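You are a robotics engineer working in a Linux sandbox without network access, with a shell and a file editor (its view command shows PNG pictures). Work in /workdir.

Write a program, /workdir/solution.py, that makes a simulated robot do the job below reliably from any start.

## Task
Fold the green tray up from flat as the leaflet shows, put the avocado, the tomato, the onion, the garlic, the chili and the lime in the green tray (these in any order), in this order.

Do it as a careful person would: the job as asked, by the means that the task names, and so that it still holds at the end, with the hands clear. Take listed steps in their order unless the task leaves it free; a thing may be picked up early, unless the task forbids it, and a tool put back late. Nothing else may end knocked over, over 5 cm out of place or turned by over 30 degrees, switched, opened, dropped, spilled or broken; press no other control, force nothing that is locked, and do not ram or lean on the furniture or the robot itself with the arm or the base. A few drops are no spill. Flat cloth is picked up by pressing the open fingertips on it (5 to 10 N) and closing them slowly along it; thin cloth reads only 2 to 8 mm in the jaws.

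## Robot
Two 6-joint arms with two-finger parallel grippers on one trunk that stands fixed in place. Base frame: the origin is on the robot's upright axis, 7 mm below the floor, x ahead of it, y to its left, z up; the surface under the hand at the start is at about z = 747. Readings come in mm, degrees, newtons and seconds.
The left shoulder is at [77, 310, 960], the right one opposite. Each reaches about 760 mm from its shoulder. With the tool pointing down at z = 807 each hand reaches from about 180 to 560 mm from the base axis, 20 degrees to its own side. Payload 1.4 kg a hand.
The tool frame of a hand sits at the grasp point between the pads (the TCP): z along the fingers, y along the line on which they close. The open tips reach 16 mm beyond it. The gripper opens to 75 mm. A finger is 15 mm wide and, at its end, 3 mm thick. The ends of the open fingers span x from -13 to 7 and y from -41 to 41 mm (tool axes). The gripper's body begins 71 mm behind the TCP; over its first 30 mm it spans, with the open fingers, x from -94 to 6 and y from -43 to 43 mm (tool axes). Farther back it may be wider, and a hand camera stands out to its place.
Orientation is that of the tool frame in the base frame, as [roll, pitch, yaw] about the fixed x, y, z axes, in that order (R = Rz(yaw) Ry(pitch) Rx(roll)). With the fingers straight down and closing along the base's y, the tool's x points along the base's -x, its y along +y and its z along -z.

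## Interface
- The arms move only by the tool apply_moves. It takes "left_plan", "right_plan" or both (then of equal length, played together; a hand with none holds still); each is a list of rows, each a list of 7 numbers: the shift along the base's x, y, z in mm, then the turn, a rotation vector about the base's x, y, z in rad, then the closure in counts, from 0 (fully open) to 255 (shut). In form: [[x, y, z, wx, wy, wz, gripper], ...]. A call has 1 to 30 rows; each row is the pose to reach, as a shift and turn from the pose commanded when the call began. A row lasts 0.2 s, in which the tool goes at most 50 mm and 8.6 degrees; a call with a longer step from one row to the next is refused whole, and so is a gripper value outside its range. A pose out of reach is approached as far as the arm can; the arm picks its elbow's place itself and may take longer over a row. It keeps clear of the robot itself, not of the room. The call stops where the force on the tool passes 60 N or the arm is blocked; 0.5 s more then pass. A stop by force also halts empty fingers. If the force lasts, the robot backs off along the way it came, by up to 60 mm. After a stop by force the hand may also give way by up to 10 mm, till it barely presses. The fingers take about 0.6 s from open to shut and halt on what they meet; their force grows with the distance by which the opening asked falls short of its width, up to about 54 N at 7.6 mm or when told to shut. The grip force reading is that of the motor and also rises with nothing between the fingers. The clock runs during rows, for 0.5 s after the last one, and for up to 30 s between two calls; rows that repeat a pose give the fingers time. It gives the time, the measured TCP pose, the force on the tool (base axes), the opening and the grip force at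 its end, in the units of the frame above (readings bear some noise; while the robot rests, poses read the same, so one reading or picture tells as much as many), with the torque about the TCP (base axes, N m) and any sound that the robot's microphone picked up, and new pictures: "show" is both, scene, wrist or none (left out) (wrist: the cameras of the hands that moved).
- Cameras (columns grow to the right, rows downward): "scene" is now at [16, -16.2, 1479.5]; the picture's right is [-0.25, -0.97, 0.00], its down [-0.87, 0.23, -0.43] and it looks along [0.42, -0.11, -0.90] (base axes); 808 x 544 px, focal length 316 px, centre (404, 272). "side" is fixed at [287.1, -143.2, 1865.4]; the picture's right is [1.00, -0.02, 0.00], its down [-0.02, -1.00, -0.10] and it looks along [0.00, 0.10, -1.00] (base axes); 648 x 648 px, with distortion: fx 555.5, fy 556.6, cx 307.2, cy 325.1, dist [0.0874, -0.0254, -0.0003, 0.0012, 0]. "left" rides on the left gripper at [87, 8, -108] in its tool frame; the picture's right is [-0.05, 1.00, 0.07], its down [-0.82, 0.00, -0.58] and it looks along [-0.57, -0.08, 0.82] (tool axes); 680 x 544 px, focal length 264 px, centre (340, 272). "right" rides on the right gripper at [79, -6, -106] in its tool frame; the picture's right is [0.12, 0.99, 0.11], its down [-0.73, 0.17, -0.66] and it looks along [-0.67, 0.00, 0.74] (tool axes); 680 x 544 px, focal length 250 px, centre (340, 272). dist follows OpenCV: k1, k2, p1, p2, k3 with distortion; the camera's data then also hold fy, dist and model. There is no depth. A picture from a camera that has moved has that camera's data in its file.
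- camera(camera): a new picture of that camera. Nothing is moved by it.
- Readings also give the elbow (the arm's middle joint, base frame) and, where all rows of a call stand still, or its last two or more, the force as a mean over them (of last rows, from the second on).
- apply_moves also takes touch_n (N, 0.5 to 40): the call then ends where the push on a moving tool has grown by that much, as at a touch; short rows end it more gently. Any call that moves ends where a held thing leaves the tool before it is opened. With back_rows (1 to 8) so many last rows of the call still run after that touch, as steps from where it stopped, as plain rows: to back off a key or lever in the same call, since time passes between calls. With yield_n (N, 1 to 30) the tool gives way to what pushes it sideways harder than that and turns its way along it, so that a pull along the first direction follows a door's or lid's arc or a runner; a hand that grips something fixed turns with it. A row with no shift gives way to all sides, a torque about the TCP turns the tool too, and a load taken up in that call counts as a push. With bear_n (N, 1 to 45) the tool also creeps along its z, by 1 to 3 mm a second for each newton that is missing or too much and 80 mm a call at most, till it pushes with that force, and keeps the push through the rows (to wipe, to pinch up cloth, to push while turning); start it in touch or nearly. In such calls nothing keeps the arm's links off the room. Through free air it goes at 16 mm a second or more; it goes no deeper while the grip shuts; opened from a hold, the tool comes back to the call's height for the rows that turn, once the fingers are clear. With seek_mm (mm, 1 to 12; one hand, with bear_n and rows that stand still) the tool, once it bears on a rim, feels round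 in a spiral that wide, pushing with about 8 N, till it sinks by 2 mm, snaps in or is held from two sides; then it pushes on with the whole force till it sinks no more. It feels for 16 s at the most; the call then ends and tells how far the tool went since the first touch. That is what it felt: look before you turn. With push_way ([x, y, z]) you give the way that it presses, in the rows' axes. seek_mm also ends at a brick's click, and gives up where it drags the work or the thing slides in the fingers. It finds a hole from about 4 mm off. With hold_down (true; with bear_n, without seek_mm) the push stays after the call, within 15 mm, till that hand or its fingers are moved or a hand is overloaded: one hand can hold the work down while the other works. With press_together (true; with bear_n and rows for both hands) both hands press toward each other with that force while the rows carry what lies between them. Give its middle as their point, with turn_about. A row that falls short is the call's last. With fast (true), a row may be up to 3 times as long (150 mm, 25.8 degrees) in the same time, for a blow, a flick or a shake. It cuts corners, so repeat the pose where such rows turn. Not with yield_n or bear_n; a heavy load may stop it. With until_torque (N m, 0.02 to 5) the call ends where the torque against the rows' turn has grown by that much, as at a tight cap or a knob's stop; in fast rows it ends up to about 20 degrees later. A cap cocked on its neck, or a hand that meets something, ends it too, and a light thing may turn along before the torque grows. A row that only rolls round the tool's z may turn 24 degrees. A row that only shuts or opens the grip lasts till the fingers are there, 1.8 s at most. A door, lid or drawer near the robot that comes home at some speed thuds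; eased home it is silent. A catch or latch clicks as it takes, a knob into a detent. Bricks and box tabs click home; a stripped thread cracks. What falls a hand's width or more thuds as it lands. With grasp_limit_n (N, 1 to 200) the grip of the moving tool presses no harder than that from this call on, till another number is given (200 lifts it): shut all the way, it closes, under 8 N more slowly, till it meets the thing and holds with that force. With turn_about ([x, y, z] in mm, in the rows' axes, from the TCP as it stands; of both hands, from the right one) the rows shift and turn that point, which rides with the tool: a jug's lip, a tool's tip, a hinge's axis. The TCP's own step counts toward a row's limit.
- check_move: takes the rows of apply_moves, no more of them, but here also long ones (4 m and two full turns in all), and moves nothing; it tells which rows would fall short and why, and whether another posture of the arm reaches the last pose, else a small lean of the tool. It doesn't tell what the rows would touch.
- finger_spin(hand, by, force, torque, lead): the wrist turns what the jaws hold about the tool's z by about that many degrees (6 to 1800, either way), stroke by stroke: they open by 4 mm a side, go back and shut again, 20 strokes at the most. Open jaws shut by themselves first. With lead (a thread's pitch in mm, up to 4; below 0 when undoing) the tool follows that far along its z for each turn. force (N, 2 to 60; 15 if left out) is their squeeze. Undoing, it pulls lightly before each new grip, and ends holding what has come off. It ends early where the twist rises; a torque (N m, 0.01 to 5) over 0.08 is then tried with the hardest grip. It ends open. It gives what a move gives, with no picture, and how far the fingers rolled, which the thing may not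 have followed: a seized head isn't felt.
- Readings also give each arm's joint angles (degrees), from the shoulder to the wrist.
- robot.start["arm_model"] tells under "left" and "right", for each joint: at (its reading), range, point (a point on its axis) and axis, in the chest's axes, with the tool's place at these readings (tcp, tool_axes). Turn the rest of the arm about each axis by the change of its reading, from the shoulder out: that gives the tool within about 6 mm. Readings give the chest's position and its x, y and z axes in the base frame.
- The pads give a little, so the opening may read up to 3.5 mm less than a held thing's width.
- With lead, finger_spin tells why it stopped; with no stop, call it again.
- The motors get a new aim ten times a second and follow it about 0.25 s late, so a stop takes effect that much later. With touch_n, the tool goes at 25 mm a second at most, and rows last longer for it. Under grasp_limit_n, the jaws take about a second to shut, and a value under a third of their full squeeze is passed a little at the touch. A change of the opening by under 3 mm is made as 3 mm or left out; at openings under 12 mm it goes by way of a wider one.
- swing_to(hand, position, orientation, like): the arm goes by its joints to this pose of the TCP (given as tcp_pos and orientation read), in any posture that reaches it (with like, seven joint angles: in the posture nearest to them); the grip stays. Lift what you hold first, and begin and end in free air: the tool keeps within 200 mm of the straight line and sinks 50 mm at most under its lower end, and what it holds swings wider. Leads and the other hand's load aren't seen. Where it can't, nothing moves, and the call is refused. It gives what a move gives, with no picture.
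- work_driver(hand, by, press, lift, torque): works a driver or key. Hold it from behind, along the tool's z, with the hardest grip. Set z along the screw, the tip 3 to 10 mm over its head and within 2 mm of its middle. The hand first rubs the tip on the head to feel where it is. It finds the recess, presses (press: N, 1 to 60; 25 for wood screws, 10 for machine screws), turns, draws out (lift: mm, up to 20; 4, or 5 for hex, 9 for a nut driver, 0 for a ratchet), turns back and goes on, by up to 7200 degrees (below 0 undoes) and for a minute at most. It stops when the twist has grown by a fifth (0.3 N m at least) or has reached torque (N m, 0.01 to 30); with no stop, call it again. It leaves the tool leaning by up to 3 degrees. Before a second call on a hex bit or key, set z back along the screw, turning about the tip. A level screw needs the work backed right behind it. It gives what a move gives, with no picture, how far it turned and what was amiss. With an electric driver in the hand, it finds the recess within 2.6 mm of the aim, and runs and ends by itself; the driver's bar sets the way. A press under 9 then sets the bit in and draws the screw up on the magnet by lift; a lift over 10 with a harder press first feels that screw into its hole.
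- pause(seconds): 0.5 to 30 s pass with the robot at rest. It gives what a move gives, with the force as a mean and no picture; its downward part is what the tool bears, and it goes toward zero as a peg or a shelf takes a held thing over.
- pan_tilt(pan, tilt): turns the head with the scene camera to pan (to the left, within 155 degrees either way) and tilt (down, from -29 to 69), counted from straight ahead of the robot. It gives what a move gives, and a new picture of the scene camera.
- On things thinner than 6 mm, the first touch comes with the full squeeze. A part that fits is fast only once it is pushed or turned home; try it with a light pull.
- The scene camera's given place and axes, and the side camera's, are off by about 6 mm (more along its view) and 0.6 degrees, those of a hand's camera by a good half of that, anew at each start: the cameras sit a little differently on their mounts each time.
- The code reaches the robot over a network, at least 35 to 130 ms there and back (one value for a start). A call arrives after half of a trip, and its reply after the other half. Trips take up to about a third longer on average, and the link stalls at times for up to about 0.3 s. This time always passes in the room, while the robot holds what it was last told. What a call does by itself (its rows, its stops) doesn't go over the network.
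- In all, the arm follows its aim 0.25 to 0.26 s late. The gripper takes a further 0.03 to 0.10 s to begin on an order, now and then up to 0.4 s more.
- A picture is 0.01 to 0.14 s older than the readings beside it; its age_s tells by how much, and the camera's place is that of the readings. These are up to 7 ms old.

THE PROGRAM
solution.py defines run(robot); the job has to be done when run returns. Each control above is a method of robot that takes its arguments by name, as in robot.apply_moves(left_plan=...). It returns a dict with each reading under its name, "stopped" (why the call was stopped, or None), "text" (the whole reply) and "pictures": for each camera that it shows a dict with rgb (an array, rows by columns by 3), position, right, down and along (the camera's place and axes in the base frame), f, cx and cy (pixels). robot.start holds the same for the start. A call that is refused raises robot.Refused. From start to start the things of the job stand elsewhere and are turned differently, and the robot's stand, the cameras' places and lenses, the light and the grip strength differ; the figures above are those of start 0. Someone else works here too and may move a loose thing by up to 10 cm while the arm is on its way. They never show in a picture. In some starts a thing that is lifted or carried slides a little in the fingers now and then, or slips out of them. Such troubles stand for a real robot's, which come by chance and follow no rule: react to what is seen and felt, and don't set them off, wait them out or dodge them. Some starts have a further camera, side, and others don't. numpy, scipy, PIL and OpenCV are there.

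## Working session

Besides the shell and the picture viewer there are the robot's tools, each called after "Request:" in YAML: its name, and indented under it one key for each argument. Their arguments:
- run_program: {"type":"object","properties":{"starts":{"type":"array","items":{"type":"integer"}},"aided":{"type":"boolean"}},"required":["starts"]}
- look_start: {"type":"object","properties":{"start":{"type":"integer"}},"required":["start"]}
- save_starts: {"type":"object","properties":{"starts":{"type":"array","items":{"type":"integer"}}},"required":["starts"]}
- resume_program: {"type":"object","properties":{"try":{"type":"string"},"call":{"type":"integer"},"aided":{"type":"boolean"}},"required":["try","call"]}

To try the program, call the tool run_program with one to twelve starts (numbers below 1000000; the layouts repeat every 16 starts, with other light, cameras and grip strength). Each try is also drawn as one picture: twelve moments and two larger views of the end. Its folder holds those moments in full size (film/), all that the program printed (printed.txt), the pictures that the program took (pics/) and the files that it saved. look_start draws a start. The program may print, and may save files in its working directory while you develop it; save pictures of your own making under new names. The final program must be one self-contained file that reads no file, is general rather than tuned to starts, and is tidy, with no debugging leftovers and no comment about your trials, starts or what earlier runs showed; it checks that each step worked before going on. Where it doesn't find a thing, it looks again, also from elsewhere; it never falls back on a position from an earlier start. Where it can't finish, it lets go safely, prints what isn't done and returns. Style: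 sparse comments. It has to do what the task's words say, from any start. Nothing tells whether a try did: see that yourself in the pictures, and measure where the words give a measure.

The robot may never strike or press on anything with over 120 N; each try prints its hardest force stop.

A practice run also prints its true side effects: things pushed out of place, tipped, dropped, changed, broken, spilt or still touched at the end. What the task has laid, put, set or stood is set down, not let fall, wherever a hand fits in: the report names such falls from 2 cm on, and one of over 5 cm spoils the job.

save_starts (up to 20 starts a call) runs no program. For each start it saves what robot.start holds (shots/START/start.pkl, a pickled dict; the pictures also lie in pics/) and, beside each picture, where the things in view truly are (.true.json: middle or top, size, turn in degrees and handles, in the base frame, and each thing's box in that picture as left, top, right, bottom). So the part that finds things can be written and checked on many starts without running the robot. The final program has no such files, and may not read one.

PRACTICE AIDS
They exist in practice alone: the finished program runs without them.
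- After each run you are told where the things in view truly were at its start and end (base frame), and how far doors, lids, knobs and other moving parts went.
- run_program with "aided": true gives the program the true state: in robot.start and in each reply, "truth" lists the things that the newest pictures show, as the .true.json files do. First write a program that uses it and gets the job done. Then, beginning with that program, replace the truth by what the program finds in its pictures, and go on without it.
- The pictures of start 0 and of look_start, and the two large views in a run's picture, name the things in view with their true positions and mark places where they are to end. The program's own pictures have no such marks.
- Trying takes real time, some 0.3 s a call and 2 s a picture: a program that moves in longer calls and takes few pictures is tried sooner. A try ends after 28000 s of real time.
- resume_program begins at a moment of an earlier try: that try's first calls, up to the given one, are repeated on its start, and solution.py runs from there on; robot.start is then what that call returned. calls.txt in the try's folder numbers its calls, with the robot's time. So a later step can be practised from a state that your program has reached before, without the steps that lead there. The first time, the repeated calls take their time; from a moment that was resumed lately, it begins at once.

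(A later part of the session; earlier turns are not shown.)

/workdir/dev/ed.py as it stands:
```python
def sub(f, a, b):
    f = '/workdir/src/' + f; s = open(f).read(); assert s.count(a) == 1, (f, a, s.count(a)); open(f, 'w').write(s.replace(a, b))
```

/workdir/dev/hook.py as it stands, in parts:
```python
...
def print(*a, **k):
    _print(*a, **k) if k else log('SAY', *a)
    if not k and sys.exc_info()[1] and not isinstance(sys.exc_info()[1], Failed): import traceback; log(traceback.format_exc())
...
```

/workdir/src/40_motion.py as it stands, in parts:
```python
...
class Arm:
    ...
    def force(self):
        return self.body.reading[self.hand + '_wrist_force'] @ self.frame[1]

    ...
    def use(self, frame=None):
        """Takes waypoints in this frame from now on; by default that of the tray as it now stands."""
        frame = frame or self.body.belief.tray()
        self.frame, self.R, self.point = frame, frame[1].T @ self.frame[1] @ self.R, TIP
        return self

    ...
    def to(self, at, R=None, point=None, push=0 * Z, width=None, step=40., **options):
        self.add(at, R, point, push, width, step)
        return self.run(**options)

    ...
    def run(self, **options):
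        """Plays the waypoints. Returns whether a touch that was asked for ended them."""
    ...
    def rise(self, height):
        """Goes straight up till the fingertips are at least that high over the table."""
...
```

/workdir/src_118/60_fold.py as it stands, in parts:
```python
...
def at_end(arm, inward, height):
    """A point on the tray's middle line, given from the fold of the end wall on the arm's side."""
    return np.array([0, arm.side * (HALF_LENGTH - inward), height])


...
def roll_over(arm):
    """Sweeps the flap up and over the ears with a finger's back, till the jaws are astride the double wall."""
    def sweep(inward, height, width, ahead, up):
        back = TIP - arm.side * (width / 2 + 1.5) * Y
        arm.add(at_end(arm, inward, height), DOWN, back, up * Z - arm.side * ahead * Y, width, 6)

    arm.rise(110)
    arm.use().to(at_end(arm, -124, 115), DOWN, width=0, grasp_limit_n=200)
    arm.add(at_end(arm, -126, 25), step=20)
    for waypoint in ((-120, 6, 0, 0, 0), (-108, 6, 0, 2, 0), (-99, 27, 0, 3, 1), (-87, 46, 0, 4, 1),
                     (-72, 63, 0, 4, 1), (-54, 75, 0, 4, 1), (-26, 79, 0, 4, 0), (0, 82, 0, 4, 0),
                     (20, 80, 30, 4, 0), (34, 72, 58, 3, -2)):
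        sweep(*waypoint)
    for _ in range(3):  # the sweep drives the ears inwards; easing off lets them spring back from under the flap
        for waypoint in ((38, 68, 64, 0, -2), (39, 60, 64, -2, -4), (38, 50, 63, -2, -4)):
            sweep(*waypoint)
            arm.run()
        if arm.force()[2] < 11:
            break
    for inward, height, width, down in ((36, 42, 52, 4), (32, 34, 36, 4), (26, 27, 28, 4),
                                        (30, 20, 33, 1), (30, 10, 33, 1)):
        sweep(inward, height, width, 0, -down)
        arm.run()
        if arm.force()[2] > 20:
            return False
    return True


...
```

```bash
cd /workdir && cat src/40_motion.py src/50_scene.py
```

```text
# ---------------------------------------------------------------- moving

OPEN = 75.
TIP, CORNER = np.array([.5, 0, 16.]), np.array([5, 0, 16.])
WORLD = 0 * Z, np.eye(3)
Row = namedtuple('Row', 'p R width push step')


def rows_needed(start, end):
    return 1 + int(max(norm(end.p - start.p) / end.step, angle_between(end.R, start.R) / np.clip(end.step / 2.5, 2, 8),
                       norm((end.push - start.push)[:2]) / 3) - 1e-4)


def rows_between(start, end, count=None):
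    spin = turn_of(end.R @ start.R.T)
    return [end._replace(p=start.p + t * (end.p - start.p), R=turn(t * spin) @ start.R,
                         push=start.push + t * (end.push - start.push))
            for t in np.linspace(0, 1, 1 + (count or rows_needed(start, end)))[1:]]


class Arm:
    """Moves a point of the tool through waypoints, which are given in a frame and inherit what they leave out."""

    def __init__(self, body, hand):
        self.body, self.hand, self.side = body, hand, SIDE[hand]
        self.command, self.width, self.adrift = Row(*read_pose(body.reading, hand), OPEN, 0 * Z, 40.), OPEN, False
        self.frame, self.point, self.R, self.queue, self.stance = WORLD, TIP, DOWN, [], None
        self.shoulder, self.sideways = CHEST + [60, 300 * self.side, 0], turn(-90 * self.side * Z) @ DOWN
        self.lens = (body.reading['pictures'][hand]['position'] - self.command.p) @ self.command.R

    @property
    def other(self):
        return self.body.arms[-self.side]

    def opening(self):
        return self.body.reading[self.hand + '_grip_width']

    def force(self):
        return self.body.reading[self.hand + '_wrist_force'] @ self.frame[1]

    def tool(self):
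        return self.body.belief.tool(self.hand, self.body.reading)

    def where(self):
        (p, R), (origin, axes) = self.tool(), self.frame
        return (p + R @ self.point - origin) @ axes

    def use(self, frame=None):
        """Takes waypoints in this frame from now on; by default that of the tray as it now stands."""
        frame = frame or self.body.belief.tray()
        self.frame, self.R, self.point = frame, frame[1].T @ self.frame[1] @ self.R, TIP
        return self

    def joints(self, at, R, point=TIP, push=0 * Z):
        origin, axes = self.frame
        return self.body.belief.joints_for(self.hand, origin + axes @ (at - R @ point), axes @ R, axes @ push, point)

    def row(self, at, R, push, step=40.):
        """The command for a waypoint. The hand leans to keep the joints in range and the wrist off the leaflet."""
        (origin, axes), leaflet = self.frame, self.body.leaflet
        pivot = unit(np.cross(origin + axes @ at - self.shoulder, Z)) @ axes
        for lean in sorted(range(-20, 40), key=abs):
            q, room = self.joints(at, turn(lean * pivot) @ R, self.point, push)
            p, turned, points, spindles = forward(self.hand, q)
            if room > 3 and not (leaflet and leaflet.gap(points[4] + 50 * self.side * spindles[4]) < 66):
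                return Row(p, turned, self.width, axes @ push, step)
        raise Failed('a place is out of reach for the %s arm' % self.hand)

    def reaching(self, at, R=DOWN):
        """The orientation R, leant away from the shoulder as far as it takes to reach a point in the room."""
        away = (at - self.shoulder) * [1, 1, 0]
        return turn(np.clip((norm(away) - 435) / 4, 0, 55) * np.cross(unit(away), Z)) @ R

    def add(self, at, R=None, point=None, push=0 * Z, width=None, step=40.):
        self.R = self.R if R is None else R
        self.point = self.point if point is None else point
        self.width = self.width if width is None else width
        self.stance = None
        self.queue.append(self.row(at, self.R, push, step))

    def to(self, at, R=None, point=None, push=0 * Z, width=None, step=40., **options):
        self.add(at, R, point, push, width, step)
        return self.run(**options)

    def brace(self, at, press):
        """Presses on a spot, and from now on answers every sideways push of the other hand with an equal one."""
        self.to(at, push=-press * Z, step=8)
        self.stance = at, press

    def answer(self, push):
        (at, press), push = self.stance, push * [1, 1, 0] @ self.frame[1]
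        return self.row(at, self.R, -max(norm(push) - 2, 0) * unit(push) - press * Z)

    def steady(self):
        """Draws what it presses on back to where that lay."""
        for force in (2, 3, 4.5, 6, 8) if self.stance else ():
            astray = self.frame[1] @ (self.where() - self.stance[0]) * [1, 1, 0]
            if norm(astray) < 9:
                break
            pushes = [(2 + force * share) * unit(astray) for share in (.5, 1, 1, 1, 1, .5, 0)]
            self.body.play({self: [self.answer(push) for push in pushes]})

    def grip(self, width, force):
        self.width = width
        self.queue.append(self.command._replace(width=width))
        self.run(grasp_limit_n=force)
        return self.opening()

    def run(self, **options):
        """Plays the waypoints. Returns whether a touch that was asked for ended them."""
        while self.queue:
            rows = [row for leg in zip([self.command] + self.queue, self.queue) for row in rows_between(*leg)]
            plans, self.queue = {self: rows[:30]}, rows[30:]
            if self.other.stance and any(row.push[:2].any() for row in [self.command] + rows[:30]):
                plans[self.other] = [self.other.answer(row.push) for row in rows[:30]]
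            reply = self.body.play(plans, **options)
            if 'held thing left' in reply['text']:
                row = re.search(r'stopped in row (\d+)', reply['text'])
                self.queue = rows[min(int(row[1]) if row else 30, len(rows)) - 1:]
                if self.other.stance:
                    self.other.brace(*self.other.stance)
            elif reply['stopped']:
                self.queue = []
                if 'touch_n' not in options:
                    raise Failed(reply['stopped'])
                return True
        return False

    def rise(self, height):
        """Goes straight up till the fingertips are at least that high over the table."""
        if self.stance:
            self.to(self.stance[0] + 4 * Z, step=3)
        self.use(WORLD)
        at, level = self.where(), self.body.belief.tray()[0][2] + height
        if at[2] < level - 5:
            self.to([at[0], at[1], level])

    def park(self):
        self.rise(130)
        rest = np.array([300, 470 * self.side, self.body.belief.tray()[0][2] + 210])
        if norm(self.where() - rest) > 15:
            self.to(rest, DOWN)


class Body:
    def __init__(self, robot):
        self.robot, self.reading, self.belief = robot, robot.start, Belief()
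        self.arms = {SIDE[hand]: Arm(self, hand) for hand in HANDS}
        self.clicks, self.things, self.surveyed, self.packed, self.lifted, self.empty_spots = 0, {}, {}, {}, set(), []
        self.leaflet = self.table_edge = self.workplace = self.stage = self.failed_grasps = None

    def call(self, control, **arguments):
        try:
            reply = getattr(self.robot, control)(**arguments)
        except self.robot.Refused as refusal:
            raise Failed(refusal) from None
        if 'time_s' in reply:
            self.reading = reply
        self.clicks += sum(line.count('click') for line in reply['text'].splitlines() if line.startswith('heard'))
        return reply

    def play(self, plans, **options):
        lead_in = min(max(rows_needed(arm.command, rows[0]) for arm, rows in plans.items()), 30)
        if lead_in > 1:
            self.play({arm: rows_between(arm.command, rows[0], lead_in) for arm, rows in plans.items()})
        for arm, rows in plans.items():
            options[arm.hand + '_plan'] = [[*(row.p - arm.command.p), *(turn_of(row.R @ arm.command.R.T) * RAD),
                                            255 * (1 - row.width / OPEN)] for row in rows]
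        before, reply = self.reading, self.call('apply_moves', **options)
        for arm, rows in plans.items():
            arm.command = rows[-1]
        for arm in self.arms.values():
            arm.adrift |= bool(reply['stopped']) or arm.hand + ' hand out of reach' in reply['text']
            if reply['stopped'] or arm.adrift and norm(arm.force()) < 4:
                arm.command = Row(*read_pose(before if arm.stance else reply, arm.hand), arm.command.width, 0 * Z, 40.)
                arm.adrift = arm.tool()[0][2] < self.belief.x[2] + 85
        return reply

    def run_both(self):
        """Plays both arms' waypoints in step."""
        plans = {arm: [arm.command] for arm in self.arms.values()}
        while all(arm.queue for arm in plans):
            legs = [(rows[-1], arm.queue.pop(0)) for arm, rows in plans.items()]
            count = max(rows_needed(*leg) for leg in legs)
            for rows, leg in zip(plans.values(), legs):
                rows += rows_between(*leg, count)
        for i in range(1, max(map(len, plans.values())), 30):
            if stop := self.play({arm: rows[i:i + 30] for arm, rows in plans.items()})['stopped']:
                raise Failed(stop)

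    def park(self):
        for arm in sorted(self.arms.values(), key=lambda a: -a.tool()[0][2]):
            arm.park()

    def let_go(self):
        for arm in self.arms.values():
            arm.queue, arm.stance = [], None
        for arm in self.arms.values():
            if arm.opening() > 4:
                arm.grip(min(arm.opening() + 25, OPEN), 200)
        self.park()

    def view(self, camera):
        return self.belief.place(View(camera, {**self.reading, **self.call('camera', camera=camera)}))

    def look(self, camera, shift=.5, ranges=None):
        view = self.view(camera)
        self.belief.update(view, shift, ranges)
        return view


# ---------------------------------------------------------------- the table and the things on it

# Longest radius, half width, height over width; redness and blueness beside the card's, brightness beside the table's.
KINDS = {'garlic': (23, 23, .8, (.47, .24, .1)), 'avocado': (56, 28, .95, (.36, 0, -1.05)),
         'tomato': (27, 27, .78, (1.35, -.25, -1)), 'onion': (25, 25, 1, (1.04, .4, -1.15)),
         'lime': (27, 23, .96, (.29, -.7, 0)), 'chili': (47, 12, .85, (0, -.36, -.4))}
# Length of the blunt end over that of the thin end, slope of the axis, distance from the widest place to the best hold.
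TAPERED = {'avocado': (.6, 15, 0), 'chili': (.45, 6, 9)}
DECK_HIDES = 210.  # up to this x the robot's own deck hides the table from the head
LEAFLET_UP = np.array([sin(30), 0, cos(30)])
LEAFLET = Solid([y * Y + v * LEAFLET_UP for y in (-214, 214) for v in (0, 306)] + box([190], (-214, 214), [0]))
LEAFLET_INK = np.array([y * Y + v * LEAFLET_UP for y, v in ((-128.5, 64), (25, 71), (155, 193))])


def disc(radius):
    return cv2.getStructuringElement(cv2.MORPH_ELLIPSE, (2 * int(radius) + 1,) * 2)


def blur(image, sigma):
    return cv2.GaussianBlur(image, (0, 0), sigma)


def unlikeness(colours):
    return np.stack([norm((colours - np.float32(kind[3])) * np.float32([1, .7, .4])) for kind in KINDS.values()], -1)


def search_tray(belief, view):
    """Finds the tray, as far as it is folded, anywhere in a picture of the head camera."""
    level, pitch = belief.x[2], 6
    xs, ys = np.arange(-60, 1000, pitch), np.arange(-750, 751, pitch)
    plane = np.reshape(box(xs, ys, [level]), (len(xs), len(ys), 3))
    red = sample(view.colour[..., 0], view.project(plane))
    card = np.percentile(red[40:-50, 60:-60], 8)
    green = (np.clip((card + .24 - red) / .1, -1, 1) * view.shows(plane)).astype(np.float32)
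    best = -np.inf, None
    for yaw in range(-90, 90, 2):
        shape = np.zeros((101, 101), np.uint8)
        for solid in panel_solids(pose_panels(belief.x[:3], turn(yaw * Z), belief.x[belief.FOLD])):
            flat = (view.on_level(view.project(solid.points), level) - belief.x[:3])[:, 1::-1] / pitch + 50
            cv2.fillConvexPoly(shape, cv2.convexHull(flat.round().astype(np.int32)), 1)
        pattern = 2 * shape.astype(np.float32) - cv2.dilate(shape, disc(5))
        _, score, _, (col, row) = cv2.minMaxLoc(cv2.matchTemplate(green, pattern, cv2.TM_CCORR))
        best = max(best, (score / abs(pattern).sum(), (xs[row + 50], ys[col + 50], yaw)))
    if best[0] > .4:
        belief.forget(belief.TRAY[[0, 1, 3]], [25, 25, 6], best[1])
    return best[0] > .4


def find_leaflet(view, tray):
    """The leaflet's board beyond the tray, placed by its three dark green drawings."""
    ink = cv2.erode((view.colour[..., 0] < view.card[0] + .24).astype(np.uint8), disc(1))
    _, _, stats, centres = cv2.connectedComponentsWithStats(ink)
    areas = stats[:, cv2.CC_STAT_AREA] * (stats[:, cv2.CC_STAT_AREA] < 5000)
    largest = centres[areas >= max(60, np.sort(areas)[-12:][0])]
    triples = np.reshape(list(itertools.permutations(largest, 3)), (-1, 3, 2))
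    seen = view.on_level(triples, tray[2] + LEAFLET_INK[:, 2:]) @ [1, 1j, 0]
    drawn = LEAFLET_INK @ [1, 1j, 0]
    spin = np.exp(1j * np.angle(seen @ np.conj(drawn - drawn.mean())))
    feet = seen - spin[:, None] * drawn
    error = feet.std(1) + 100 * ((spin.real < .3) | (feet.real.mean(1) < tray[0]))
    if error.min(initial=np.inf) < 15:
        foot, yaw = feet[error.argmin()].mean(), np.angle(spin[error.argmin()], deg=True)
        return LEAFLET.placed(np.array([foot.real, foot.imag, tray[2]]), turn(yaw * Z))


def find_table_edge(belief, view):
    """The table's near edge as a direction into the table and a distance along that."""
    origin, card = belief.x[:3], view.cover(panel_solids(belief.panels()), 12).astype(np.float32)
    along, edges = np.arange(-400, 401, 10.), [(.06, X, DECK_HIDES)]
    for yaw in np.arange(-35, 35.1, .5):
        inward, sideways, _ = turn(yaw * Z).T
        points = origin - np.arange(90, 300, 2.)[:, None, None] * inward + along[:, None] * sideways
        uv = view.project(points)
        colours, plain = sample(view.colour, uv), ((sample(card, uv) == 0) & (points[..., 0] > DECK_HIDES))[2:-2]
        steps = np.sort(np.where(plain, norm(colours[4:] - colours[:-4]), 9), axis=1)
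        step = steps[np.arange(len(steps)), plain.sum(1) // 4] * (plain.sum(1) > 25)
        edges.append((step.max(), inward, points[2 + step.argmax(), 0] @ inward))
    return max(edges, key=lambda e: e[0])[1:]


class Thing:
    """A vegetable, taken as two half ellipsoids that meet where it is widest."""

    def __init__(self, name, centre, axes, radii, doubt=0.):
        self.name, self.centre, self.axes, self.radii, self.doubt = name, centre, axes, radii, doubt
        ratio, _, offset = TAPERED.get(name, (1, 0, 0))
        self.blunt = radii * [ratio, 1, 1]
        self.middle, self.waist = centre + axes @ (radii - self.blunt) / 2, centre + offset * axes[:, 0]

    def placed(self, p, R=np.eye(3)):
        return Thing(self.name, p + R @ self.centre, R @ self.axes, self.radii, self.doubt)

    def seen_from(self, p, R):
        return self.placed(-p @ R, R.T)

    def radii_towards(self, local):
        return np.where(local[..., :1] < 0, self.blunt, self.radii)

    def extent(self, direction):
        local = direction @ self.axes
        return norm(local * self.radii_towards(local))

    def surface(self):
        return self.centre + BALL * self.radii_towards(BALL) @ self.axes.T

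    def gap(self, points):
        local = (points - self.centre) @ self.axes
        return norm(local) * (1 - 1 / (norm(local / self.radii_towards(local)) + 1e-9))

    def graze(self, eye, rays):
        """By how much each ray misses the surface."""
        start, way, misses = (eye - self.centre) @ self.axes, rays @ self.axes, []
        for radii in (self.radii, self.blunt):
            nearest = start - way * (way @ (start / radii ** 2) / norm(way / radii) ** 2)[:, None]
            scaled = nearest / self.radii_towards(nearest)
            misses.append((norm(scaled) - 1) / norm(unit(scaled) / self.radii_towards(nearest)))
        return np.min(misses, axis=0)


def fit_thing(view, name, outline, middle, level, spread, surveyed):
    """Fits a kind of thing to an outline. spread: how unsure the level is; surveyed: the thing as the head saw it."""
    (a, b, ratio, _), slope = KINDS[name], turn(TAPERED.get(name, (1, 0))[1] * Y)
    rays, at = view.rays(outline), view.on_level(middle, level + b * ratio)
    spread = np.hypot(spread, max(norm(at - view.eye) - 130, 0) / 16) if view.name in HANDS else .5
    yaw = np.angle((((view.on_level(outline, at[2]) - at) @ [1, 1j, 0]) ** 2).sum(), deg=True) / 2

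    def thing(shape):
        radii = np.exp(shape[[3, 4, 4]] + shape[6] * Z) * [a, b, b * ratio]
        centre = np.array([*shape[:2], level + spread * shape[5] + radii[2]])
        return Thing(name, centre, turn(shape[2] * Z) @ slope, radii)

    def misfit(shape):
        guess, usual = thing(shape), (*shape[3:] * [14, 14, 1, 20], 25 * (shape[3] - shape[4]), sin(shape[2] - yaw) / 2)
        shift = (guess.middle - surveyed.middle)[:2] / 6 if surveyed and norm(at - surveyed.middle) < 45 else (0, 0)
        misses = guess.graze(view.eye, rays) * norm(at - view.eye) / norm(guess.centre - view.eye)
        return np.r_[np.arcsinh(misses / 1.5), usual, shift]

    fits = [least_squares(misfit, [*at[:2], start, .02, 0, 0, 0], x_scale=[1, 1, 5, .03, .03, .3, .03],
                          max_nfev=30, ftol=1e-4) for start in (yaw, yaw + 180)[:1 + (name in TAPERED)]]
    fit = min(fits, key=lambda f: f.cost)
    found = thing(fit.x)
    found.doubt = np.mean(abs(fit.fun[:len(rays)])) / 2 + 2 * abs(fit.x[3:5]).sum()
    return found


def in_tray(belief, points, margin=0):
    origin, axes = belief.tray()
    return (abs((points - origin) @ axes)[..., :2] < INSIDE - margin).all(-1)


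class Tabletop:
    """A picture, prepared for finding vegetables on the table and in the folded tray."""

    def __init__(self, view, belief, leaflet):
        self.view, self.level = view, belief.x[2]
        uv = np.stack(np.meshgrid(*map(np.arange, view.size)), -1)
        card = view.cover(panel_solids(belief.panels()), 3)
        self.hidden = view.cover(view.robot + [leaflet] * bool(leaflet), 5)
        self.colour = view.colour - np.float32([*view.card[:2], 0])
        self.grain = 3 if view.name in HANDS else 1
        spots = view.on_level(uv[::4, ::4], self.level) - belief.x[:3]
        table = self.table_colour(spots, ~(card | self.hidden)[::4, ::4])
        tray = in_tray(belief, view.on_level(uv, self.level + WALL), 3) & belief.finished
        change = np.where(tray[..., None], self.colour * np.float32([1, 1, 0]), self.colour - table)
        self.hidden |= card & ~tray
        self.colour = np.maximum(self.colour - table * np.float32(Z), np.float32([-9, -.8, -1.3]))
        light = view.colour[..., 2]
        detail = blur(abs(blur(light, .4 * self.grain) - blur(light, 1 + .5 * self.grain)), self.grain)
        rough = (detail > .004 + 2.2 * np.median(detail[~self.hidden])) & ~tray
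        self.bare = (norm(blur(change, 1) * [1, 1, .15]) < .12) & ~rough
        self.bold = norm(change * [1, 1, .3]) > .21
        unlike = unlikeness(blur(self.colour, self.grain))
        pale = (blur(change @ np.float32([0, 1.4, .6]), .8) > .07) & (change[..., 2] > -.5)
        pale = np.where(tray, self.bold & (unlike.argmin(-1) == 0), pale)
        bluish = blur(change @ np.float32([-.8, 1, 0]), .6 + .4 * self.grain) * ~tray
        ribbed = cv2.dilate((rough & ~self.hidden).astype(np.uint8), disc(2 * self.grain))
        self.faint = [pale, bluish > .04, bluish > .1, cv2.erode(ribbed, disc(3 * self.grain + 1)) > 0]
        self.masks = [self.bold] + [self.bold & (unlike[..., 1:].argmin(-1) == k) & ~(pale & tray) for k in range(5)]

    def table_colour(self, spots, plain):
        """The colour that the bare table would have at each pixel."""
        small = self.colour[::4, ::4]
        plain = plain & (abs(spots[..., 0] - 150) < 450) & (abs(spots[..., 1]) < 800)
        sure = plain & (abs(spots[..., 0] - 180) < 280) & (abs(spots[..., 1]) < 520)
        table = usual = np.median(small[sure] if sure.sum() > 300 else small.reshape(-1, 3), axis=0)
        for tolerance, span in ((.1, 4), (.06, 2.5)):
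            weights = (plain & (norm((small - table) * [1, 1, .35]) < tolerance)).astype(np.float32)[..., None]
            sums = blur(np.dstack([(small - usual) * weights, weights]), span * (1 + self.grain))
            table = usual + sums[..., :3] / (sums[..., 3:] + .01)
        return cv2.resize(table, tuple(self.view.size))

    def outlines(self):
        """The outlines of whatever stands out, both whole and split by colour, with their areas and possible kinds."""
        layers = [(m, m, ['garlic']) for m in self.faint] + [(m, self.bold, KINDS) for m in self.masks]
        for mask, whole, kinds in layers:
            core = (mask & ~self.hidden).astype(np.uint8)
            for operation in (cv2.MORPH_CLOSE, cv2.MORPH_OPEN):
                core = cv2.morphologyEx(core, operation, disc(self.grain))
            core |= cv2.dilate(core, disc(2)) & whole & ~self.hidden
            for contour in cv2.findContours(core, cv2.RETR_LIST, cv2.CHAIN_APPROX_NONE)[0]:
                if (area := -cv2.contourArea(contour, oriented=True)) > 15:
                    yield contour[::max(1, len(contour) // 50), 0], area, kinds

    def candidates(self, level, spread, surveyed):
        view = self.view
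        for outline, area, kinds in self.outlines():
            middle, outward = outline.mean(0), unit(np.roll(outline, 2, 0) - np.roll(outline, -2, 0))[:, ::-1] * [1, -1]
            at = view.on_level(middle, self.level + 20)
            scale = view.f / ((at - view.eye) @ view.axes[:, 2])
            if not (0 < scale < 4 and 200 < area / scale ** 2 < 12000 and 175 < at[0] < 950 and abs(at[1]) < 700):
                continue
            beside, ring = (tuple(np.clip(outline + r * outward + .5, 0, view.size - 1).astype(int).T[::-1])
                            for r in (2.5, 4 + 12 * scale))
            outer, inner = (sample(view.colour, outline + r * outward) for r in (2, -3))
            step = norm((outer - inner) * [1, 1, .3])
            sharp = view.inside(outline) & ~self.hidden[beside] & ~self.bold[beside] & (step > .55 * np.median(step))
            bare = (self.bare[ring] & ~self.hidden[ring]).sum() / max((~self.hidden[ring]).sum(), 1)
            unlike = unlikeness(np.median(sample(self.colour, (outline + middle) / 2), axis=0))
            shading = np.ptp(np.percentile(sample(view.colour[..., 2], .6 * outline + .4 * middle), (15, 85)))
            for name, amiss in zip(kinds, unlike):
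                if sharp.mean() > .3 and bare > .3 and shading > .02 and amiss < min(unlike.min() + .6, 1):
                    rim = (outline + .3 * outward)[sharp]
                    thing = fit_thing(view, name, rim, middle, level, spread, surveyed.get(name))
                    filled = area / cv2.contourArea(cv2.convexHull(view.project(thing.surface()).astype(np.float32)))
                    thing.doubt += 1 - bare + .5 * (1 - sharp.mean()) + 1.5 * amiss
                    thing.doubt += max(3 - shading / .02, 0) + max(1.5 - 2.5 * filled, 0)
                    yield thing


def identify(body, view, level=None):
    """The vegetables in a picture, by name. Of two likely ones, that nearer to where it was last seen counts."""
    belief, found, close_up = body.belief, {}, view.name in HANDS
    level, spread = (level, 1) if level else (belief.x[2] - 2 * close_up, 3.5)
    candidates = list(Tabletop(view, belief, body.leaflet).candidates(level, spread, body.surveyed))
    for thing in candidates:
        thing.doubt += 3 * (thing.name not in body.lifted and in_tray(belief, thing.centre))
        if last := body.things.get(thing.name):
            away = norm(thing.middle - last.middle)
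            thing.doubt += min(away / 150, 1.2 if close_up or thing.name in body.packed else .3)
            thing.doubt += 3 * (close_up and away > 150)
        thing.doubt += sum(norm(thing.centre - spot) < 40 for spot in body.empty_spots)
    for thing in sorted(candidates, key=lambda t: t.doubt):
        apart = all(min(other.gap(thing.centre), thing.gap(other.centre)) > 2 for other in found.values())
        if thing.doubt < 2.8 and apart:
            found.setdefault(thing.name, thing)
    return found


def head_views(body):
    """Turns the head to ever other views of the table, with the arms out of the way."""
    body.park()
    for pan, tilt, reach in ((0, 62, None), (25, 55, (230, 620)), (-25, 55, (420, 650))):
        for arm in body.arms.values() if reach else ():
            arm.use(WORLD).to([reach[0], reach[1] * arm.side, body.belief.x[2] + 230], DOWN)
        body.call('pan_tilt', pan=pan, tilt=tilt)
        yield body.view('scene')


def sight_tray(belief, view):
    return belief.update(view, 3) or search_tray(belief, view) and belief.update(view)


def find_tray(body):
    for view in head_views(body):
        if search_tray(body.belief, view) and body.belief.update(view):
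            return
    raise Failed('the tray was not found')


def survey(body):
    """Finds the tray, the leaflet, the table's edge and the vegetables."""
    belief, found, body.surveyed = body.belief, {}, {}
    for view in head_views(body):
        sight_tray(belief, view)
        body.leaflet = find_leaflet(view, belief.x[:3]) or body.leaflet
        body.table_edge = body.table_edge or find_table_edge(belief, view)
        for name, thing in identify(body, view).items():
            if name not in found or thing.doubt < found[name].doubt:
                found[name] = thing
        if body.leaflet and all(n in body.packed or n in found and found[n].doubt < 2 for n in KINDS):
            break
    for name, thing in found.items():
        if in_tray(belief, thing.centre):
            body.packed[name] = thing.seen_from(*belief.tray())
        else:
            body.packed.pop(name, None)
    body.things = {name: thing.placed(*belief.tray()) for name, thing in body.packed.items()} | found
    body.surveyed = found
```

```bash
cd /workdir && cat dev/hook.py dev/mk.sh dev/e45.py dev/e46.py dev/ed.py; cat dev/brief.sh dev/last.sh dev/mv.sh dev/sv.py; ls
```

```text
import pickle, glob, time, sys
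np.set_printoptions(precision=1, suppress=True, linewidth=220)
_log = None
def log(*a):
    global _log
    if _log is None: _log = open('log.txt', 'a')
    print(*a, file=_log, flush=True)
_print = print
def print(*a, **k):
    _print(*a, **k) if k else log('SAY', *a)
    if not k and sys.exc_info()[1] and not isinstance(sys.exc_info()[1], Failed): import traceback; log(traceback.format_exc())
def short(n):
    if n[0] == 'wall': return 'B' if n[1] > 0 else 'F'
    if n[0] == 'ear': return ('l' if n[2] > 0 else 'r') + ('b' if n[1] > 0 else 'f')
    return ('L' if n[1] > 0 else 'R') + {'outer': 'o', 'rim': 't', 'inner': 'i'}[n[0]]
def truename(n, flip):
    fb = lambda s: 'back' if s * flip > 0 else 'front'; lr = lambda s: 'left' if s * flip > 0 else 'right'
    if n[0] == 'wall': return 'green tray %s wall' % fb(n[1])
    if n[0] == 'ear': return 'green tray %s %s ear' % (lr(n[2]), fb(n[1]))
    return 'green tray %s %s' % (lr(n[1]), {'outer': 'outer wall', 'rim': 'wall top', 'inner': 'inner wall'}[n[0]])
_Body = Body
class Body(_Body):
    def __init__(self, robot):
        if robot.start['time_s']: robot.start['pictures'] = {h: {'position': 0 * Z} for h in HANDS}
        _Body.__init__(self, robot); self.n = 0; self.truth = {}; self.extra = {}; self.note(robot.start); self.resumed = False
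        for f in ['/workdir/runs/%s/state2.pk' % SRC] if self.reading['time_s'] else []:
            with open(f, 'rb') as fh:
                try:
                    while True:
                        k, st = pickle.load(fh)
                        if st[0] == AT: best = st; self.resumed = True
                except EOFError: pass
            if self.resumed:
                self.n, self.truth, self.extra, bel, arms = best; self.belief.__dict__.update(bel)
                for s in arms:
                    a = self.arms[s]; a.__dict__.update(arms[s]); a.queue = []; a.command = Row(*a.command) if len(a.command) > 2 else Row(*a.command, a.width, 0 * Z, 40.)
                k = self.extra.get('body')
                if k: self.clicks, self.table_edge = k[0], k[2]; self.leaflet = k[1] and Solid(*k[1]); self.things, self.packed = ({n: Thing(*v) for n, v in d.items()} for d in self.extra.get('things', ({}, {})))
                self.workplace = self.extra.get('workplace') or self.belief.tray(); self.stage = self.extra.get('stage'); self.lifted = self.extra.get('lifted', set())
                for s, a in self.arms.items():
                    if 'lens' not in arms[s]: r = robot.camera(camera=a.hand); p, R = read_pose(robot.start, a.hand); a.lens = (r['pictures'][a.hand]['position'] - p) @ R; globals()['AT'] += 1
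                break
        assert self.resumed or not self.reading['time_s']
        import atexit; atexit.register(self.save); self.n = globals().get('AT', self.n) if self.resumed else 0
    def key(self): return (self.reading['time_s'], [round(v) for h in HANDS for v in self.reading[h + '_tcp_pos']])
    def save(self):
        self.extra['workplace'] = self.workplace; self.extra['stage'] = self.stage; self.extra['lifted'] = self.lifted
        self.extra['body'] = self.clicks, self.leaflet and (self.leaflet.points, self.leaflet.planes), self.table_edge
        self.extra['things'] = [{n: (t.name, t.centre, t.axes, t.radii) for n, t in d.items()} for d in (self.things, self.packed)]
        with open('state2.pk', 'ab') as f:
            pickle.dump((self.key(), (self.n, self.truth, self.extra, {k: v for k, v in self.belief.__dict__.items() if k != 'seen'},
                                      {s: {k: tuple(v) if k == 'command' else v for k, v in a.__dict__.items() if k not in ('body', 'queue')} for s, a in self.arms.items()})), f)
    def note(self, r):
        self.now = {t['name']: t for t in r.get('truth', [])}; self.truth.update(self.now)
    def call(self, control, **kw):
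        self.save(); self.n += 1
        r = _Body.call(self, control, **kw); self.note(r)
        if control == 'apply_moves':
            f = sys._getframe(1)
            while f.f_code.co_name in ('run', 'to', 'grip', 'run_both', 'play', 'brace') and f.f_back.f_code.co_name != '<module>': f = f.f_back
            with open('moves.txt', 'a') as fh:
                for h in HANDS:
                    if h + '_plan' in kw: a = self.arms[SIDE[h]]; print('#%d' % self.n, f.f_code.co_name, h[0], a.where().round().astype(int), 'w%.1f' % a.opening(), 'g%.0f' % r[h + '_gripper_force'], a.force().round().astype(int), file=fh)
        extra = [l for l in r['text'].split('\n') if l and not l.startswith(('left_', 'right_', 'chest', 'head', 'time_s', 'left joints', 'right joints', 'taken', 'stops so far'))]
        if r.get('stopped') and not extra: extra = ['STOP ' + r['stopped'][:60]]
        if extra and (control != 'check_move' or 'short' in r['text']): log('  #%d' % self.n, ' | '.join(extra).replace('the force on the tool changed by as much as was asked; the commanded pose now lies on the row\'s line, as far along as the tool got', 'touch').replace('out of reach, approached as far as the arm can', 'OOR')[:170])
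        return r
    def play(self, plans, **o):
        r = _Body.play(self, plans, **o)
        with open('servo.txt', 'a') as fh:
            for a in plans: print(self.n, a.side, '%.1f' % norm(a.command.push), *('%.2f' % v for v in np.r_[inverse(a.hand, a.command.p, a.command.R), inverse(a.hand, *read_pose(r, a.hand)), r[a.hand + '_wrist_force']]), file=fh)
        return r
    def look(self, camera, shift=.5, ranges=None, tag=None):
        B = self.belief; before = B.x.copy(), B.cov.copy(), dict(B.card)
        v = _Body.look(self, camera, shift, ranges)
        r = dict(v.reading); pic = dict(r['pictures'][camera]); pic['rgb'] = cv2.imencode('.png', pic['rgb'], [cv2.IMWRITE_PNG_COMPRESSION, 1])[1]; r['pictures'] = {camera: pic}
        pickle.dump((camera, r, shift, ranges, before), open('look%03d.pk' % self.n, 'wb'))
        self.report(tag or (lambda f: f.f_back.f_code.co_name if f.f_code.co_name == 'inspect' else '~' + f.f_code.co_name)(sys._getframe(1)), camera, 'ok' if v.fits else 'NOFIT', ranges)
        return v
    def view(self, camera):
        v = _Body.view(self, camera); B = self.belief
        if sys._getframe(1).f_code.co_name != 'look':
            r = dict(v.reading); pic = dict(r['pictures'][camera]); pic['rgb'] = cv2.imencode('.png', pic['rgb'], [cv2.IMWRITE_PNG_COMPRESSION, 1])[1]; r['pictures'] = {camera: pic}
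            pickle.dump((camera, r, 3, None, (B.x.copy(), B.cov.copy(), dict(B.card))), open('view%03d.pk' % self.n, 'wb'))
        return v
    def peek(self, camera, tag=''):
        self.call('camera', camera=camera); self.report(tag, camera, '', None, False)
    def report(self, tag, camera, text, ranges, est=True):
        B = self.belief; t = self.truth.get('green tray'); flip = -1 if t and t['yaw'] > 0 else 1; out = []
        for n in HINGES:
            a = B.angle(*n); tr = self.now.get(truename(n, flip), {}).get('now'); old = self.extra.get(n, (0, 0))
            if (ranges and n in ranges) or abs(a - old[0]) > 2.5 or (tr is not None and (abs(tr - old[1]) > 1.5 or (est and abs(tr - a) > 5))):
                out.append(short(n) + ('%.0f' % a if est else '') + ('' if tr is None else '(%.0f)' % tr)); self.extra[n] = a, old[1] if tr is None else tr
        if est: out.append('T%s' % B.x[:4].round(0).astype(int))
        if camera in HANDS:
            a = self.arms[SIDE[camera]]; p, R = a.tool(); o, T = B.tray()
            out.append('tip%s w%.0f F%s' % (((p + R @ a.point - o + (B.x[B.JITTER[:3]] if est else 0)) @ T).round(0).astype(int), a.opening(), a.force().round(0).astype(int)))
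        log('#%d %s %s %s' % (self.n, tag, camera[0], text), *out)

_survey, _plan_slide, _identify, _Errand = survey, plan_slide, identify, Errand
def I(v): return str(np.round(v).astype(int).tolist()).replace(' ', '')
def err(body, g):
    t = body.truth.get('green tray'); off = body.belief.x[:3] - t['centre'] + 1.5 * Z if t else 0 * Z
    return I((g.middle - off - (body.truth[g.name]['centre'] if g.name in body.truth else 0))[:2])
def survey(body):
    _survey(body)
    log('#%d survey T' % body.n, I(body.belief.x[:4]), '' if body.leaflet else 'NOLEAF', *[(n[0].upper() if n in body.packed else n[0]) + err(body, g) + '%.1f' % g.doubt for n, g in sorted(body.things.items())])
def plan_slide(body):
    r = _plan_slide(body); log('  plan', I(r[0]), I(r[-1])); return r
def identify(body, view, level=None):
    r = _identify(body, view, level); n = body.extra.get('target')
    if view.name in HANDS:
        p, R = body.arms[SIDE[view.name]].tool()
        log('#%d ~sees' % body.n, *([err(body, r[n]), I(2 * r[n].radii[:2]), 'z%.0f' % (r[n].centre[2] - r[n].radii[2] - body.belief.x[2]), 'in' + I((r[n].centre - p) @ R), '%.1f' % r[n].doubt] if n in r else ['NOT', list(r)]))
    return r
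class Errand(_Errand):
    def run(self):
        self.body.extra['target'] = self.name; _Errand.run(self)
    def sweep_round(self):
        log('#%d SWEEP' % self.body.n, self.name, '%.0f cost%.0f' % (self.swivel, self.hold.cost), self.body.truth.get(self.name)); _Errand.sweep_round(self)
    def grasp(self):
        _Errand.grasp(self); log('#%d pick' % self.body.n, self.name, 'w%.1f' % self.arm.opening(), self.body.truth.get(self.name, {}).get('size', [0, 0])[1], I(self.held.centre))
    def feel_table(self, at):
        _Errand.feel_table(self, at); log('#%d ~felt' % self.body.n, '%.0f' % (self.felt_level - self.body.belief.x[2]), 'F' + I(self.arm.force()))
    def lower(self, at, way, beyond=0):
        r = _Errand.lower(self, at, way, beyond); arm = self.arm; R = arm.R
        log('#%d ~lower' % arm.body.n, I(at), 'lean%.0f yaw%.0f' % (np.degrees(np.arccos(min(-R[2, 2], 1))), np.degrees(np.arctan2(-R[0, 1], R[1, 1]))), 'w%.0f' % arm.opening(), I(arm.where() - at), 'F' + I(arm.force()), '' if r else 'BLOCKED'); return r
#!/bin/bash
cat /workdir/src/*.py /workdir/dev/hook.py "$@" > /workdir/solution.py
SRC,AT='100_start108',450
def run(robot):
    body=Body(robot); body.belief.finished=True
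    try: pack(body)
    except Failed as e: log('FAILED',e)
    body.let_go()
SRC,AT='114_start124',339
def run(robot):
    body = Body(robot); arm = body.arms[-1]
    inspect(body, arm, {})
    press_rim(arm); inspect(body, arm, {})
    for off in (12, -12):
        x = body.belief.x.copy(); body.belief.x[1] += off
        press_rim(arm); body.belief.x = x; inspect(body, arm, {})
def sub(f, a, b):
    f = '/workdir/src/' + f; s = open(f).read(); assert s.count(a) == 1, (f, a, s.count(a)); open(f, 'w').write(s.replace(a, b))
#!/bin/bash
# counts of steps and anything unusual
for r in $(/workdir/dev/last.sh $1); do echo -n "== $(basename $r) "; for k in plan raise_wall crease_wall fold_ear start_flap close_end; do echo -n "${k:0:2}$(grep -c " $k " $r/log.txt) "; done
grep -v "survey\|plan\|~\|: touch$\|raise_wall\|crease_wall\|fold_ear\|start_flap\|close_end\|hold_down\|tuck_ears\|heard: click\(, click\)*$" $r/log.txt | sed 's/  */ /g; s/^#[0-9]* pick \(.\)[a-z]* w/\1/; s/\.0 \[/[/; s/; the commanded pose.*//; s/ (the readings are.*//; s/ (1 is at the shoulder)//' | cut -c1-130 | head -${2:-30} | tr '\n' ';'; echo; done
#!/bin/bash
ls -d /workdir/runs/* | sort | tail -${1:-1}
#!/bin/bash
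# mv.sh RUN from to
awk -v a=$2 -v b=$3 '{n=substr($1,2)+0} n>=a&&n<=b' /workdir/runs/$1*/moves.txt | sed 's/  */ /g; s/\[ /[/g' | cut -c1-70
# sv.py RUN n... : redo identify on saved views and draw
__name__='x'; exec(open('/workdir/dev/tv.py').read())
class Bd: pass
def redo(run,n,level=None):
    f=(glob.glob(f'{run}/view{n:03d}.pk')+glob.glob(f'{run}/look{n:03d}.pk'))[0]; B,v,leaf,edge,truth,off=load(f); B.finished=B.x[B.FOLD].min()>60
    ex=_S[run][n][2]; b=Bd(); b.belief=B; b.leaflet=leaf; b.empty_spots=[]; b.surveyed={}; b.lifted=ex.get('lifted',set()); ex=_S[run][n-1][2]
    b.things,b.packed=({k:Thing(*x) for k,x in d.items()} for d in ex.get('things',({},{})))
    if v.name=='scene': sight_tray(B,v)
    r=identify(b,v,level); T=_S[run][n][1]
    os.environ.get('Q') or print(n,*['%s%s%s z%.0f %.1f'%(k[0],(t.middle-off-T[k]['centre'])[:2].round().astype(int).tolist(),(2*t.radii[:2]).round().astype(int).tolist(),t.centre[2]-t.radii[2]-B.x[2],t.doubt) for k,t in r.items()])
    return draw(v,r.values())
ims=[]
for a in sys.argv[1:]:
    if '_' in a: run=glob.glob('/workdir/runs/'+a)[0]
    else: ims.append(redo(run,int(a)))
c=min(len(ims),3 if len(ims) not in (4,7,8,10,11,12) else 4); grid(ims,c,min(680,1400//c))
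dev
pics
runs
shots
solution.py
src
src_092
src_097
src_114
src_118
start0
view
```

```bash
cd /workdir && python3 - <<'E'
import glob,re
rows=[]
for f in sorted(glob.glob('runs/1[01]*/moves.txt')):
    L=[l for l in open(f)]
    seq=[];cur=[]
    for l in L:
        m=re.match(r'#(\d+) (\w+) (\w) \[(.*?)\] w([\d.]+) g(-?\d+) \[(.*?)\]',l)
        if not m: continue
        if m[2]=='roll_over':
            p=list(map(int,m[4].split()));F=list(map(int,m[7].split()))
            if float(m[5])>8 and p[2]>4: cur.append((int(m[1]),m[3],p[2],F[2],round(float(m[5]))))
        elif cur:
            seq.append(cur);cur=[]
    for s in seq:
        print(f.split('/')[1],s[0][0],s[0][1],' '.join('%d/%d'%(a[2],a[3]) for a in s))
E
```

```text
100_start100 308 l 63/5 54/8 44/6 36/6 30/6 23/5 13/5
100_start100 347 r 59/4 50/3 45/8 34/4 30/7 22/2 12/3
100_start101 267 l 64/9 58/14 54/24
100_start101 286 l 61/5 51/4 44/6 36/6 30/7 22/3 13/6
100_start101 325 r 61/4 50/3 47/9 38/8 31/7 24/4 14/4
100_start102 290 l 62/5 58/16 47/12 36/7 29/6 23/5 13/6
100_start102 329 r 60/3 51/5 44/7 38/8 28/4 22/2 13/3
100_start108 253 l 61/4 51/5 46/8 35/5 30/8 24/4 12/4
100_start108 292 r 61/5 52/4 46/10 36/4 30/5 23/4 13/3
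100_start109 279 l 62/7 58/13 57/21
100_start109 296 l 60/4 55/8 42/3 34/3 30/2 29/7 22/5 12/3
100_start109 337 r 61/4 52/4 45/8 37/7 30/6 24/3 15/4
100_start110 268 l 61/5 53/7 45/9 37/8 29/6 24/7 13/5
100_start110 307 r 60/5 50/5 46/9 39/11 31/7 25/6 14/4
104_start101 267 l 71/6 62/5 53/6 44/6 38/7 32/3 27/6 21/4 11/4
105_start3 269 l 69/4 59/5 52/7 41/5 36/7 30/2 26/4 21/3 10/2
106_start37 387 l 68/5 62/8 57/16 66/1 60/7 51/7 44/6 38/9 30/7 23/5 13/6
114_start113 264 l 68/4 60/6 50/7 45/8 38/9 30/7 24/6 13/5
114_start113 304 r 68/5 58/4 49/4 44/8 37/8 29/7 24/6 12/5
114_start114 253 l 68/4 60/6 58/20 66/2 59/4 49/5 42/6 35/5 28/4 21/2 11/3
114_start114 296 r 68/3 58/4 48/4 42/6 34/6 27/5 21/4 12/4
114_start117 260 l 68/4 60/5 50/6 44/5 37/7 31/8 23/3 14/5
114_start117 300 r 69/4 58/3 50/3 46/9 35/4 31/2 27/5 21/3 9/4
114_start118 306 l 70/4 60/4 50/5 46/9 34/2 30/8 24/4 12/3
114_start118 346 r 69/4 59/4 49/4 46/9 35/5 28/5 22/5 11/5
114_start119 288 l 68/5 61/7 53/8 47/12 39/9 30/6 24/4 14/5
114_start119 328 r 70/5 60/4 50/6 46/10 34/5 29/7 23/5 13/4
114_start120 292 l 69/5 61/6 50/5 44/6 35/5 30/2 26/4 20/5 11/2
114_start120 334 r 70/4 60/4 50/5 46/8 36/3 30/6 22/2 14/1 11/2
114_start122 290 l 69/4 61/8 59/17 66/1 60/6 50/6 43/6 36/6 29/1 27/5 21/4 11/2
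114_start122 335 r 70/4 60/5 50/3 46/7 37/3 31/6 24/4 13/4
114_start123 312 l 71/4 63/7 59/13 67/0 61/6 52/7 44/5 38/8 33/3 28/8 23/6 13/5
114_start123 360 r 69/4 60/5 50/5 46/9 39/10 30/8 24/5 14/4
114_start124 281 l 70/5 60/5 51/6 44/7 39/9 30/6 24/5 13/4
114_start124 323 r 71/4 61/5 51/4 48/11 36/5 31/7 23/3 13/4
114_start125 254 l 70/4 59/4 50/5 46/8 34/4 29/5 24/3 14/4
114_start125 294 r 70/3 59/3 49/4 46/8 35/5 29/6 22/4 13/5
114_start126 251 l 69/5 60/5 56/17 66/0 59/5 49/5 42/5 35/3 28/6 21/5 12/3
114_start126 294 r 69/4 59/4 49/3 46/8 35/4 28/4 23/4 13/3
114_start140 264 l 71/4 61/4 51/4 46/8 35/6 30/6 23/4 13/4
114_start140 304 r 69/4 59/4 49/5 44/7 35/4 29/7 23/4 13/4
119_start154 293 l 68/4 60/6 49/6 43/7 37/6 30/3 27/5 22/4 11/5
119_start154 334 r 69/4 59/4 50/6 46/8 35/6 30/2 28/6 22/4 12/4
119_start163 252 l 69/4 61/6 50/5 45/8 36/6 30/6 23/2 13/4
119_start163 292 r 69/5 60/5 49/5 45/8 36/4 30/6 24/4 12/3
119_start172 274 l 70/6 63/6 56/10 53/21
119_start172 284 l 69/2 60/3 50/5 44/6 35/4 31/3 28/9 22/5 12/6
119_start172 326 r 70/4 62/4 51/4 47/10 36/4 37/2 29/9 21/6 10/5
```

```bash
cd /workdir && python3 - <<'E'
exec(open('dev/ed.py').read())
sub('60_fold.py','''    for _ in range(3):  # the sweep drives the ears inwards; easing off lets them spring back from under the flap
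        for waypoint in ((38, 68, 64, 0, -2), (39, 60, 64, -2, -4), (38, 50, 63, -2, -4)):
            sweep(*waypoint)
            arm.run()
        if arm.force()[2] < 11:
            break
    for inward, height, width, down in ((36, 42, 52, 4), (32, 34, 36, 4), (26, 27, 28, 4),
                                        (30, 20, 33, 1), (30, 10, 33, 1)):
        sweep(inward, height, width, 0, -down)
        arm.run()
        if arm.force()[2] > 20:
            return False
    return True
''','''    for limit in (9, 10, 12, 16):  # the sweep drives the ears under the flap; easing off lets them spring back
        sink(99, (38, 68, 64, 0, -2), (39, 60, 64, -2, -4))
        if sink(limit, (38, 50, 63, -2, -4)) and sink(17, (36, 42, 52, 0, -4)):
            return sink(20, (32, 34, 36, 0, -4), (26, 27, 28, 0, -4), (30, 20, 33, 0, -1), (30, 10, 33, 0, -1))
    return False
''')
sub('60_fold.py','''    arm.rise(110)
    arm.use().to(at_end(arm, -124, 115)''','''    def sink(limit, *waypoints):
        for waypoint in waypoints:
            sweep(*waypoint)
            arm.run()
            if arm.force()[2] > limit:
                return False
        return True

    arm.rise(110)
    arm.use().to(at_end(arm, -124, 115)''')
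E
grep -n "close_end\|hold_down\|start_flap" runs/119_start172/log.txt | sed -n 1,40p | cut -c1-200 | tail -22; dev/mv.sh 119_start172 262 282
```

```text
23:#66 hold_down l ok T[355 -21 741  -7] tip[  0 173 111] w0 F[-1  1  1]
37:#146 hold_down l ok T[373 -13 742  -2] tip[  2 171 111] w0 F[-4  1  1]
42:#177 hold_down r ok T[376 -13 742  -1] tip[  -1 -174  110] w0 F[-4 -1  0]
46:#206 hold_down l ok B81(81) F79(79) T[373 -15 742  -2] tip[  2 173 112] w0 F[ 1  1 -1]
51:#245 start_flap r ok B79 rb79(79) F79 rf80(80) Ro26 Rt1(1) Ri3(1) T[374 -15 742  -2] tip[   1 -173  112] w0 F[2 0 0]
52:#250 hold_down r ok Ro26(26) T[373 -14 742  -1] tip[   0 -172  111] w0 F[ 0  1 -1]
54:#269 start_flap l ok B80 lb81(81) Lo27(27) Lt2(1) Li1(1) F79 lf80 T[372 -14 741  -2] tip[  4 171 110] w0 F[2 0 0]
55:#271 close_end l ok B80 lb81 Lo27(27) Lt-3(1) Li7(1) F79 lf81(80) T[372 -14 741  -2] tip[  0 169 110] w0 F[2 0 0]
56:#281 close_end l ok B84 lb82 Lo51(50) Lt3(46) Li42(1) F83 lf82(81) Ro26(19) T[372 -19 741  -2] tip[ -1 175 111] w0 F[ 1 -1  0]
59:#302 close_end l ok B88 lb90 Lo89(90) Lt90(80) Li90(99) F88 lf90(90) Ro26(19) T[375 -16 741  -2] tip[ -1 165 111] w0 F[0 0 0]
60:#312 close_end l ok lb90(90) Lt90(90) Li90(89) Ro26(19) T[373 -17 741  -3] tip[  3 170 111] w0 F[ 2 -1 -1]
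61:#317 hold_down l ok B88(88) F88(88) T[372 -18 741  -3] tip[  3 169 111] w0 F[-1  0 -1]
62:#323 close_end r ok B88 rb78 F88 rf79(79) Ro19 Rt-6(1) Ri10(1) T[374 -15 741  -2] tip[  -5 -173  111] w0 F[-3  0  0]
65:#344 close_end r ok B90 rb90 F90 rf90 Ro89(90) Rt90(81) Ri90(98) T[378 -17 741  -1] tip[ -11 -169  109] w0 F[1 0 0]
66:#355 close_end r ok Rt90(91) Ri90(88) T[378 -15 741  -1] tip[   1 -171  108] w0 F[2 0 0]
#262 pry l [4 244 2] w41.0 g5 [0 13 12]
#262 pry r [-5 -89 0] w0.0 g36 [-1 -7 16]
#263 pry l [4 244 2] w41.0 g4 [1 12 8]
#263 pry r [-4 -88 0] w0.0 g36 [1 -8 16]
#264 pry l [2 200 74] w40.2 g1 [0 5 1]
#264 pry r [-5 -89 0] w0.0 g37 [0 0 24]
#265 pry l [1 169 94] w34.5 g0 [0 2 1]
#265 pry r [-5 -89 0] w0.0 g36 [1 0 22]
#266 pry l [-1 247 68] w39.5 g0 [0 0 0]
#266 pry r [-6 -91 -1] w0.0 g36 [0 1 21]
#267 rise l [387 218 844] w39.5 g0 [1 1 -1]
#268 inspect l [0 170 109] w0.0 g36 [2 0 0]
#270 inspect l [0 169 109] w0.0 g36 [2 0 0]
#272 roll_over l [0 256 116] w0.0 g36 [-4 0 0]
#273 roll_over l [1 149 73] w0.0 g37 [-1 2 -1]
#273 roll_over r [-4 -89 1] w0.0 g36 [1 0 19]
#274 roll_over l [2 102 70] w63.5 g0 [2 1 6]
#274 roll_over r [-5 -92 0] w0.0 g36 [2 0 21]
#275 roll_over l [1 102 63] w63.5 g0 [0 1 6]
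#275 roll_over r [-6 -92 0] w0.0 g36 [1 1 20]
#276 roll_over l [2 102 56] w63.5 g0 [2 1 10]
#276 roll_over r [-6 -91 0] w0.0 g37 [1 2 21]
#277 roll_over l [3 101 53] w52.0 g0 [4 3 21]
#277 roll_over r [-5 -91 0] w0.0 g37 [1 2 21]
#278 close_end l [2 113 53] w74.2 g0 [4 8 21]
#279 rise l [377 129 845] w75.0 g0 [0 0 -1]
#280 inspect l [-1 170 111] w0.0 g39 [1 -1 0]
#282 roll_over l [-1 257 116] w0.0 g40 [-1 0 0]
```

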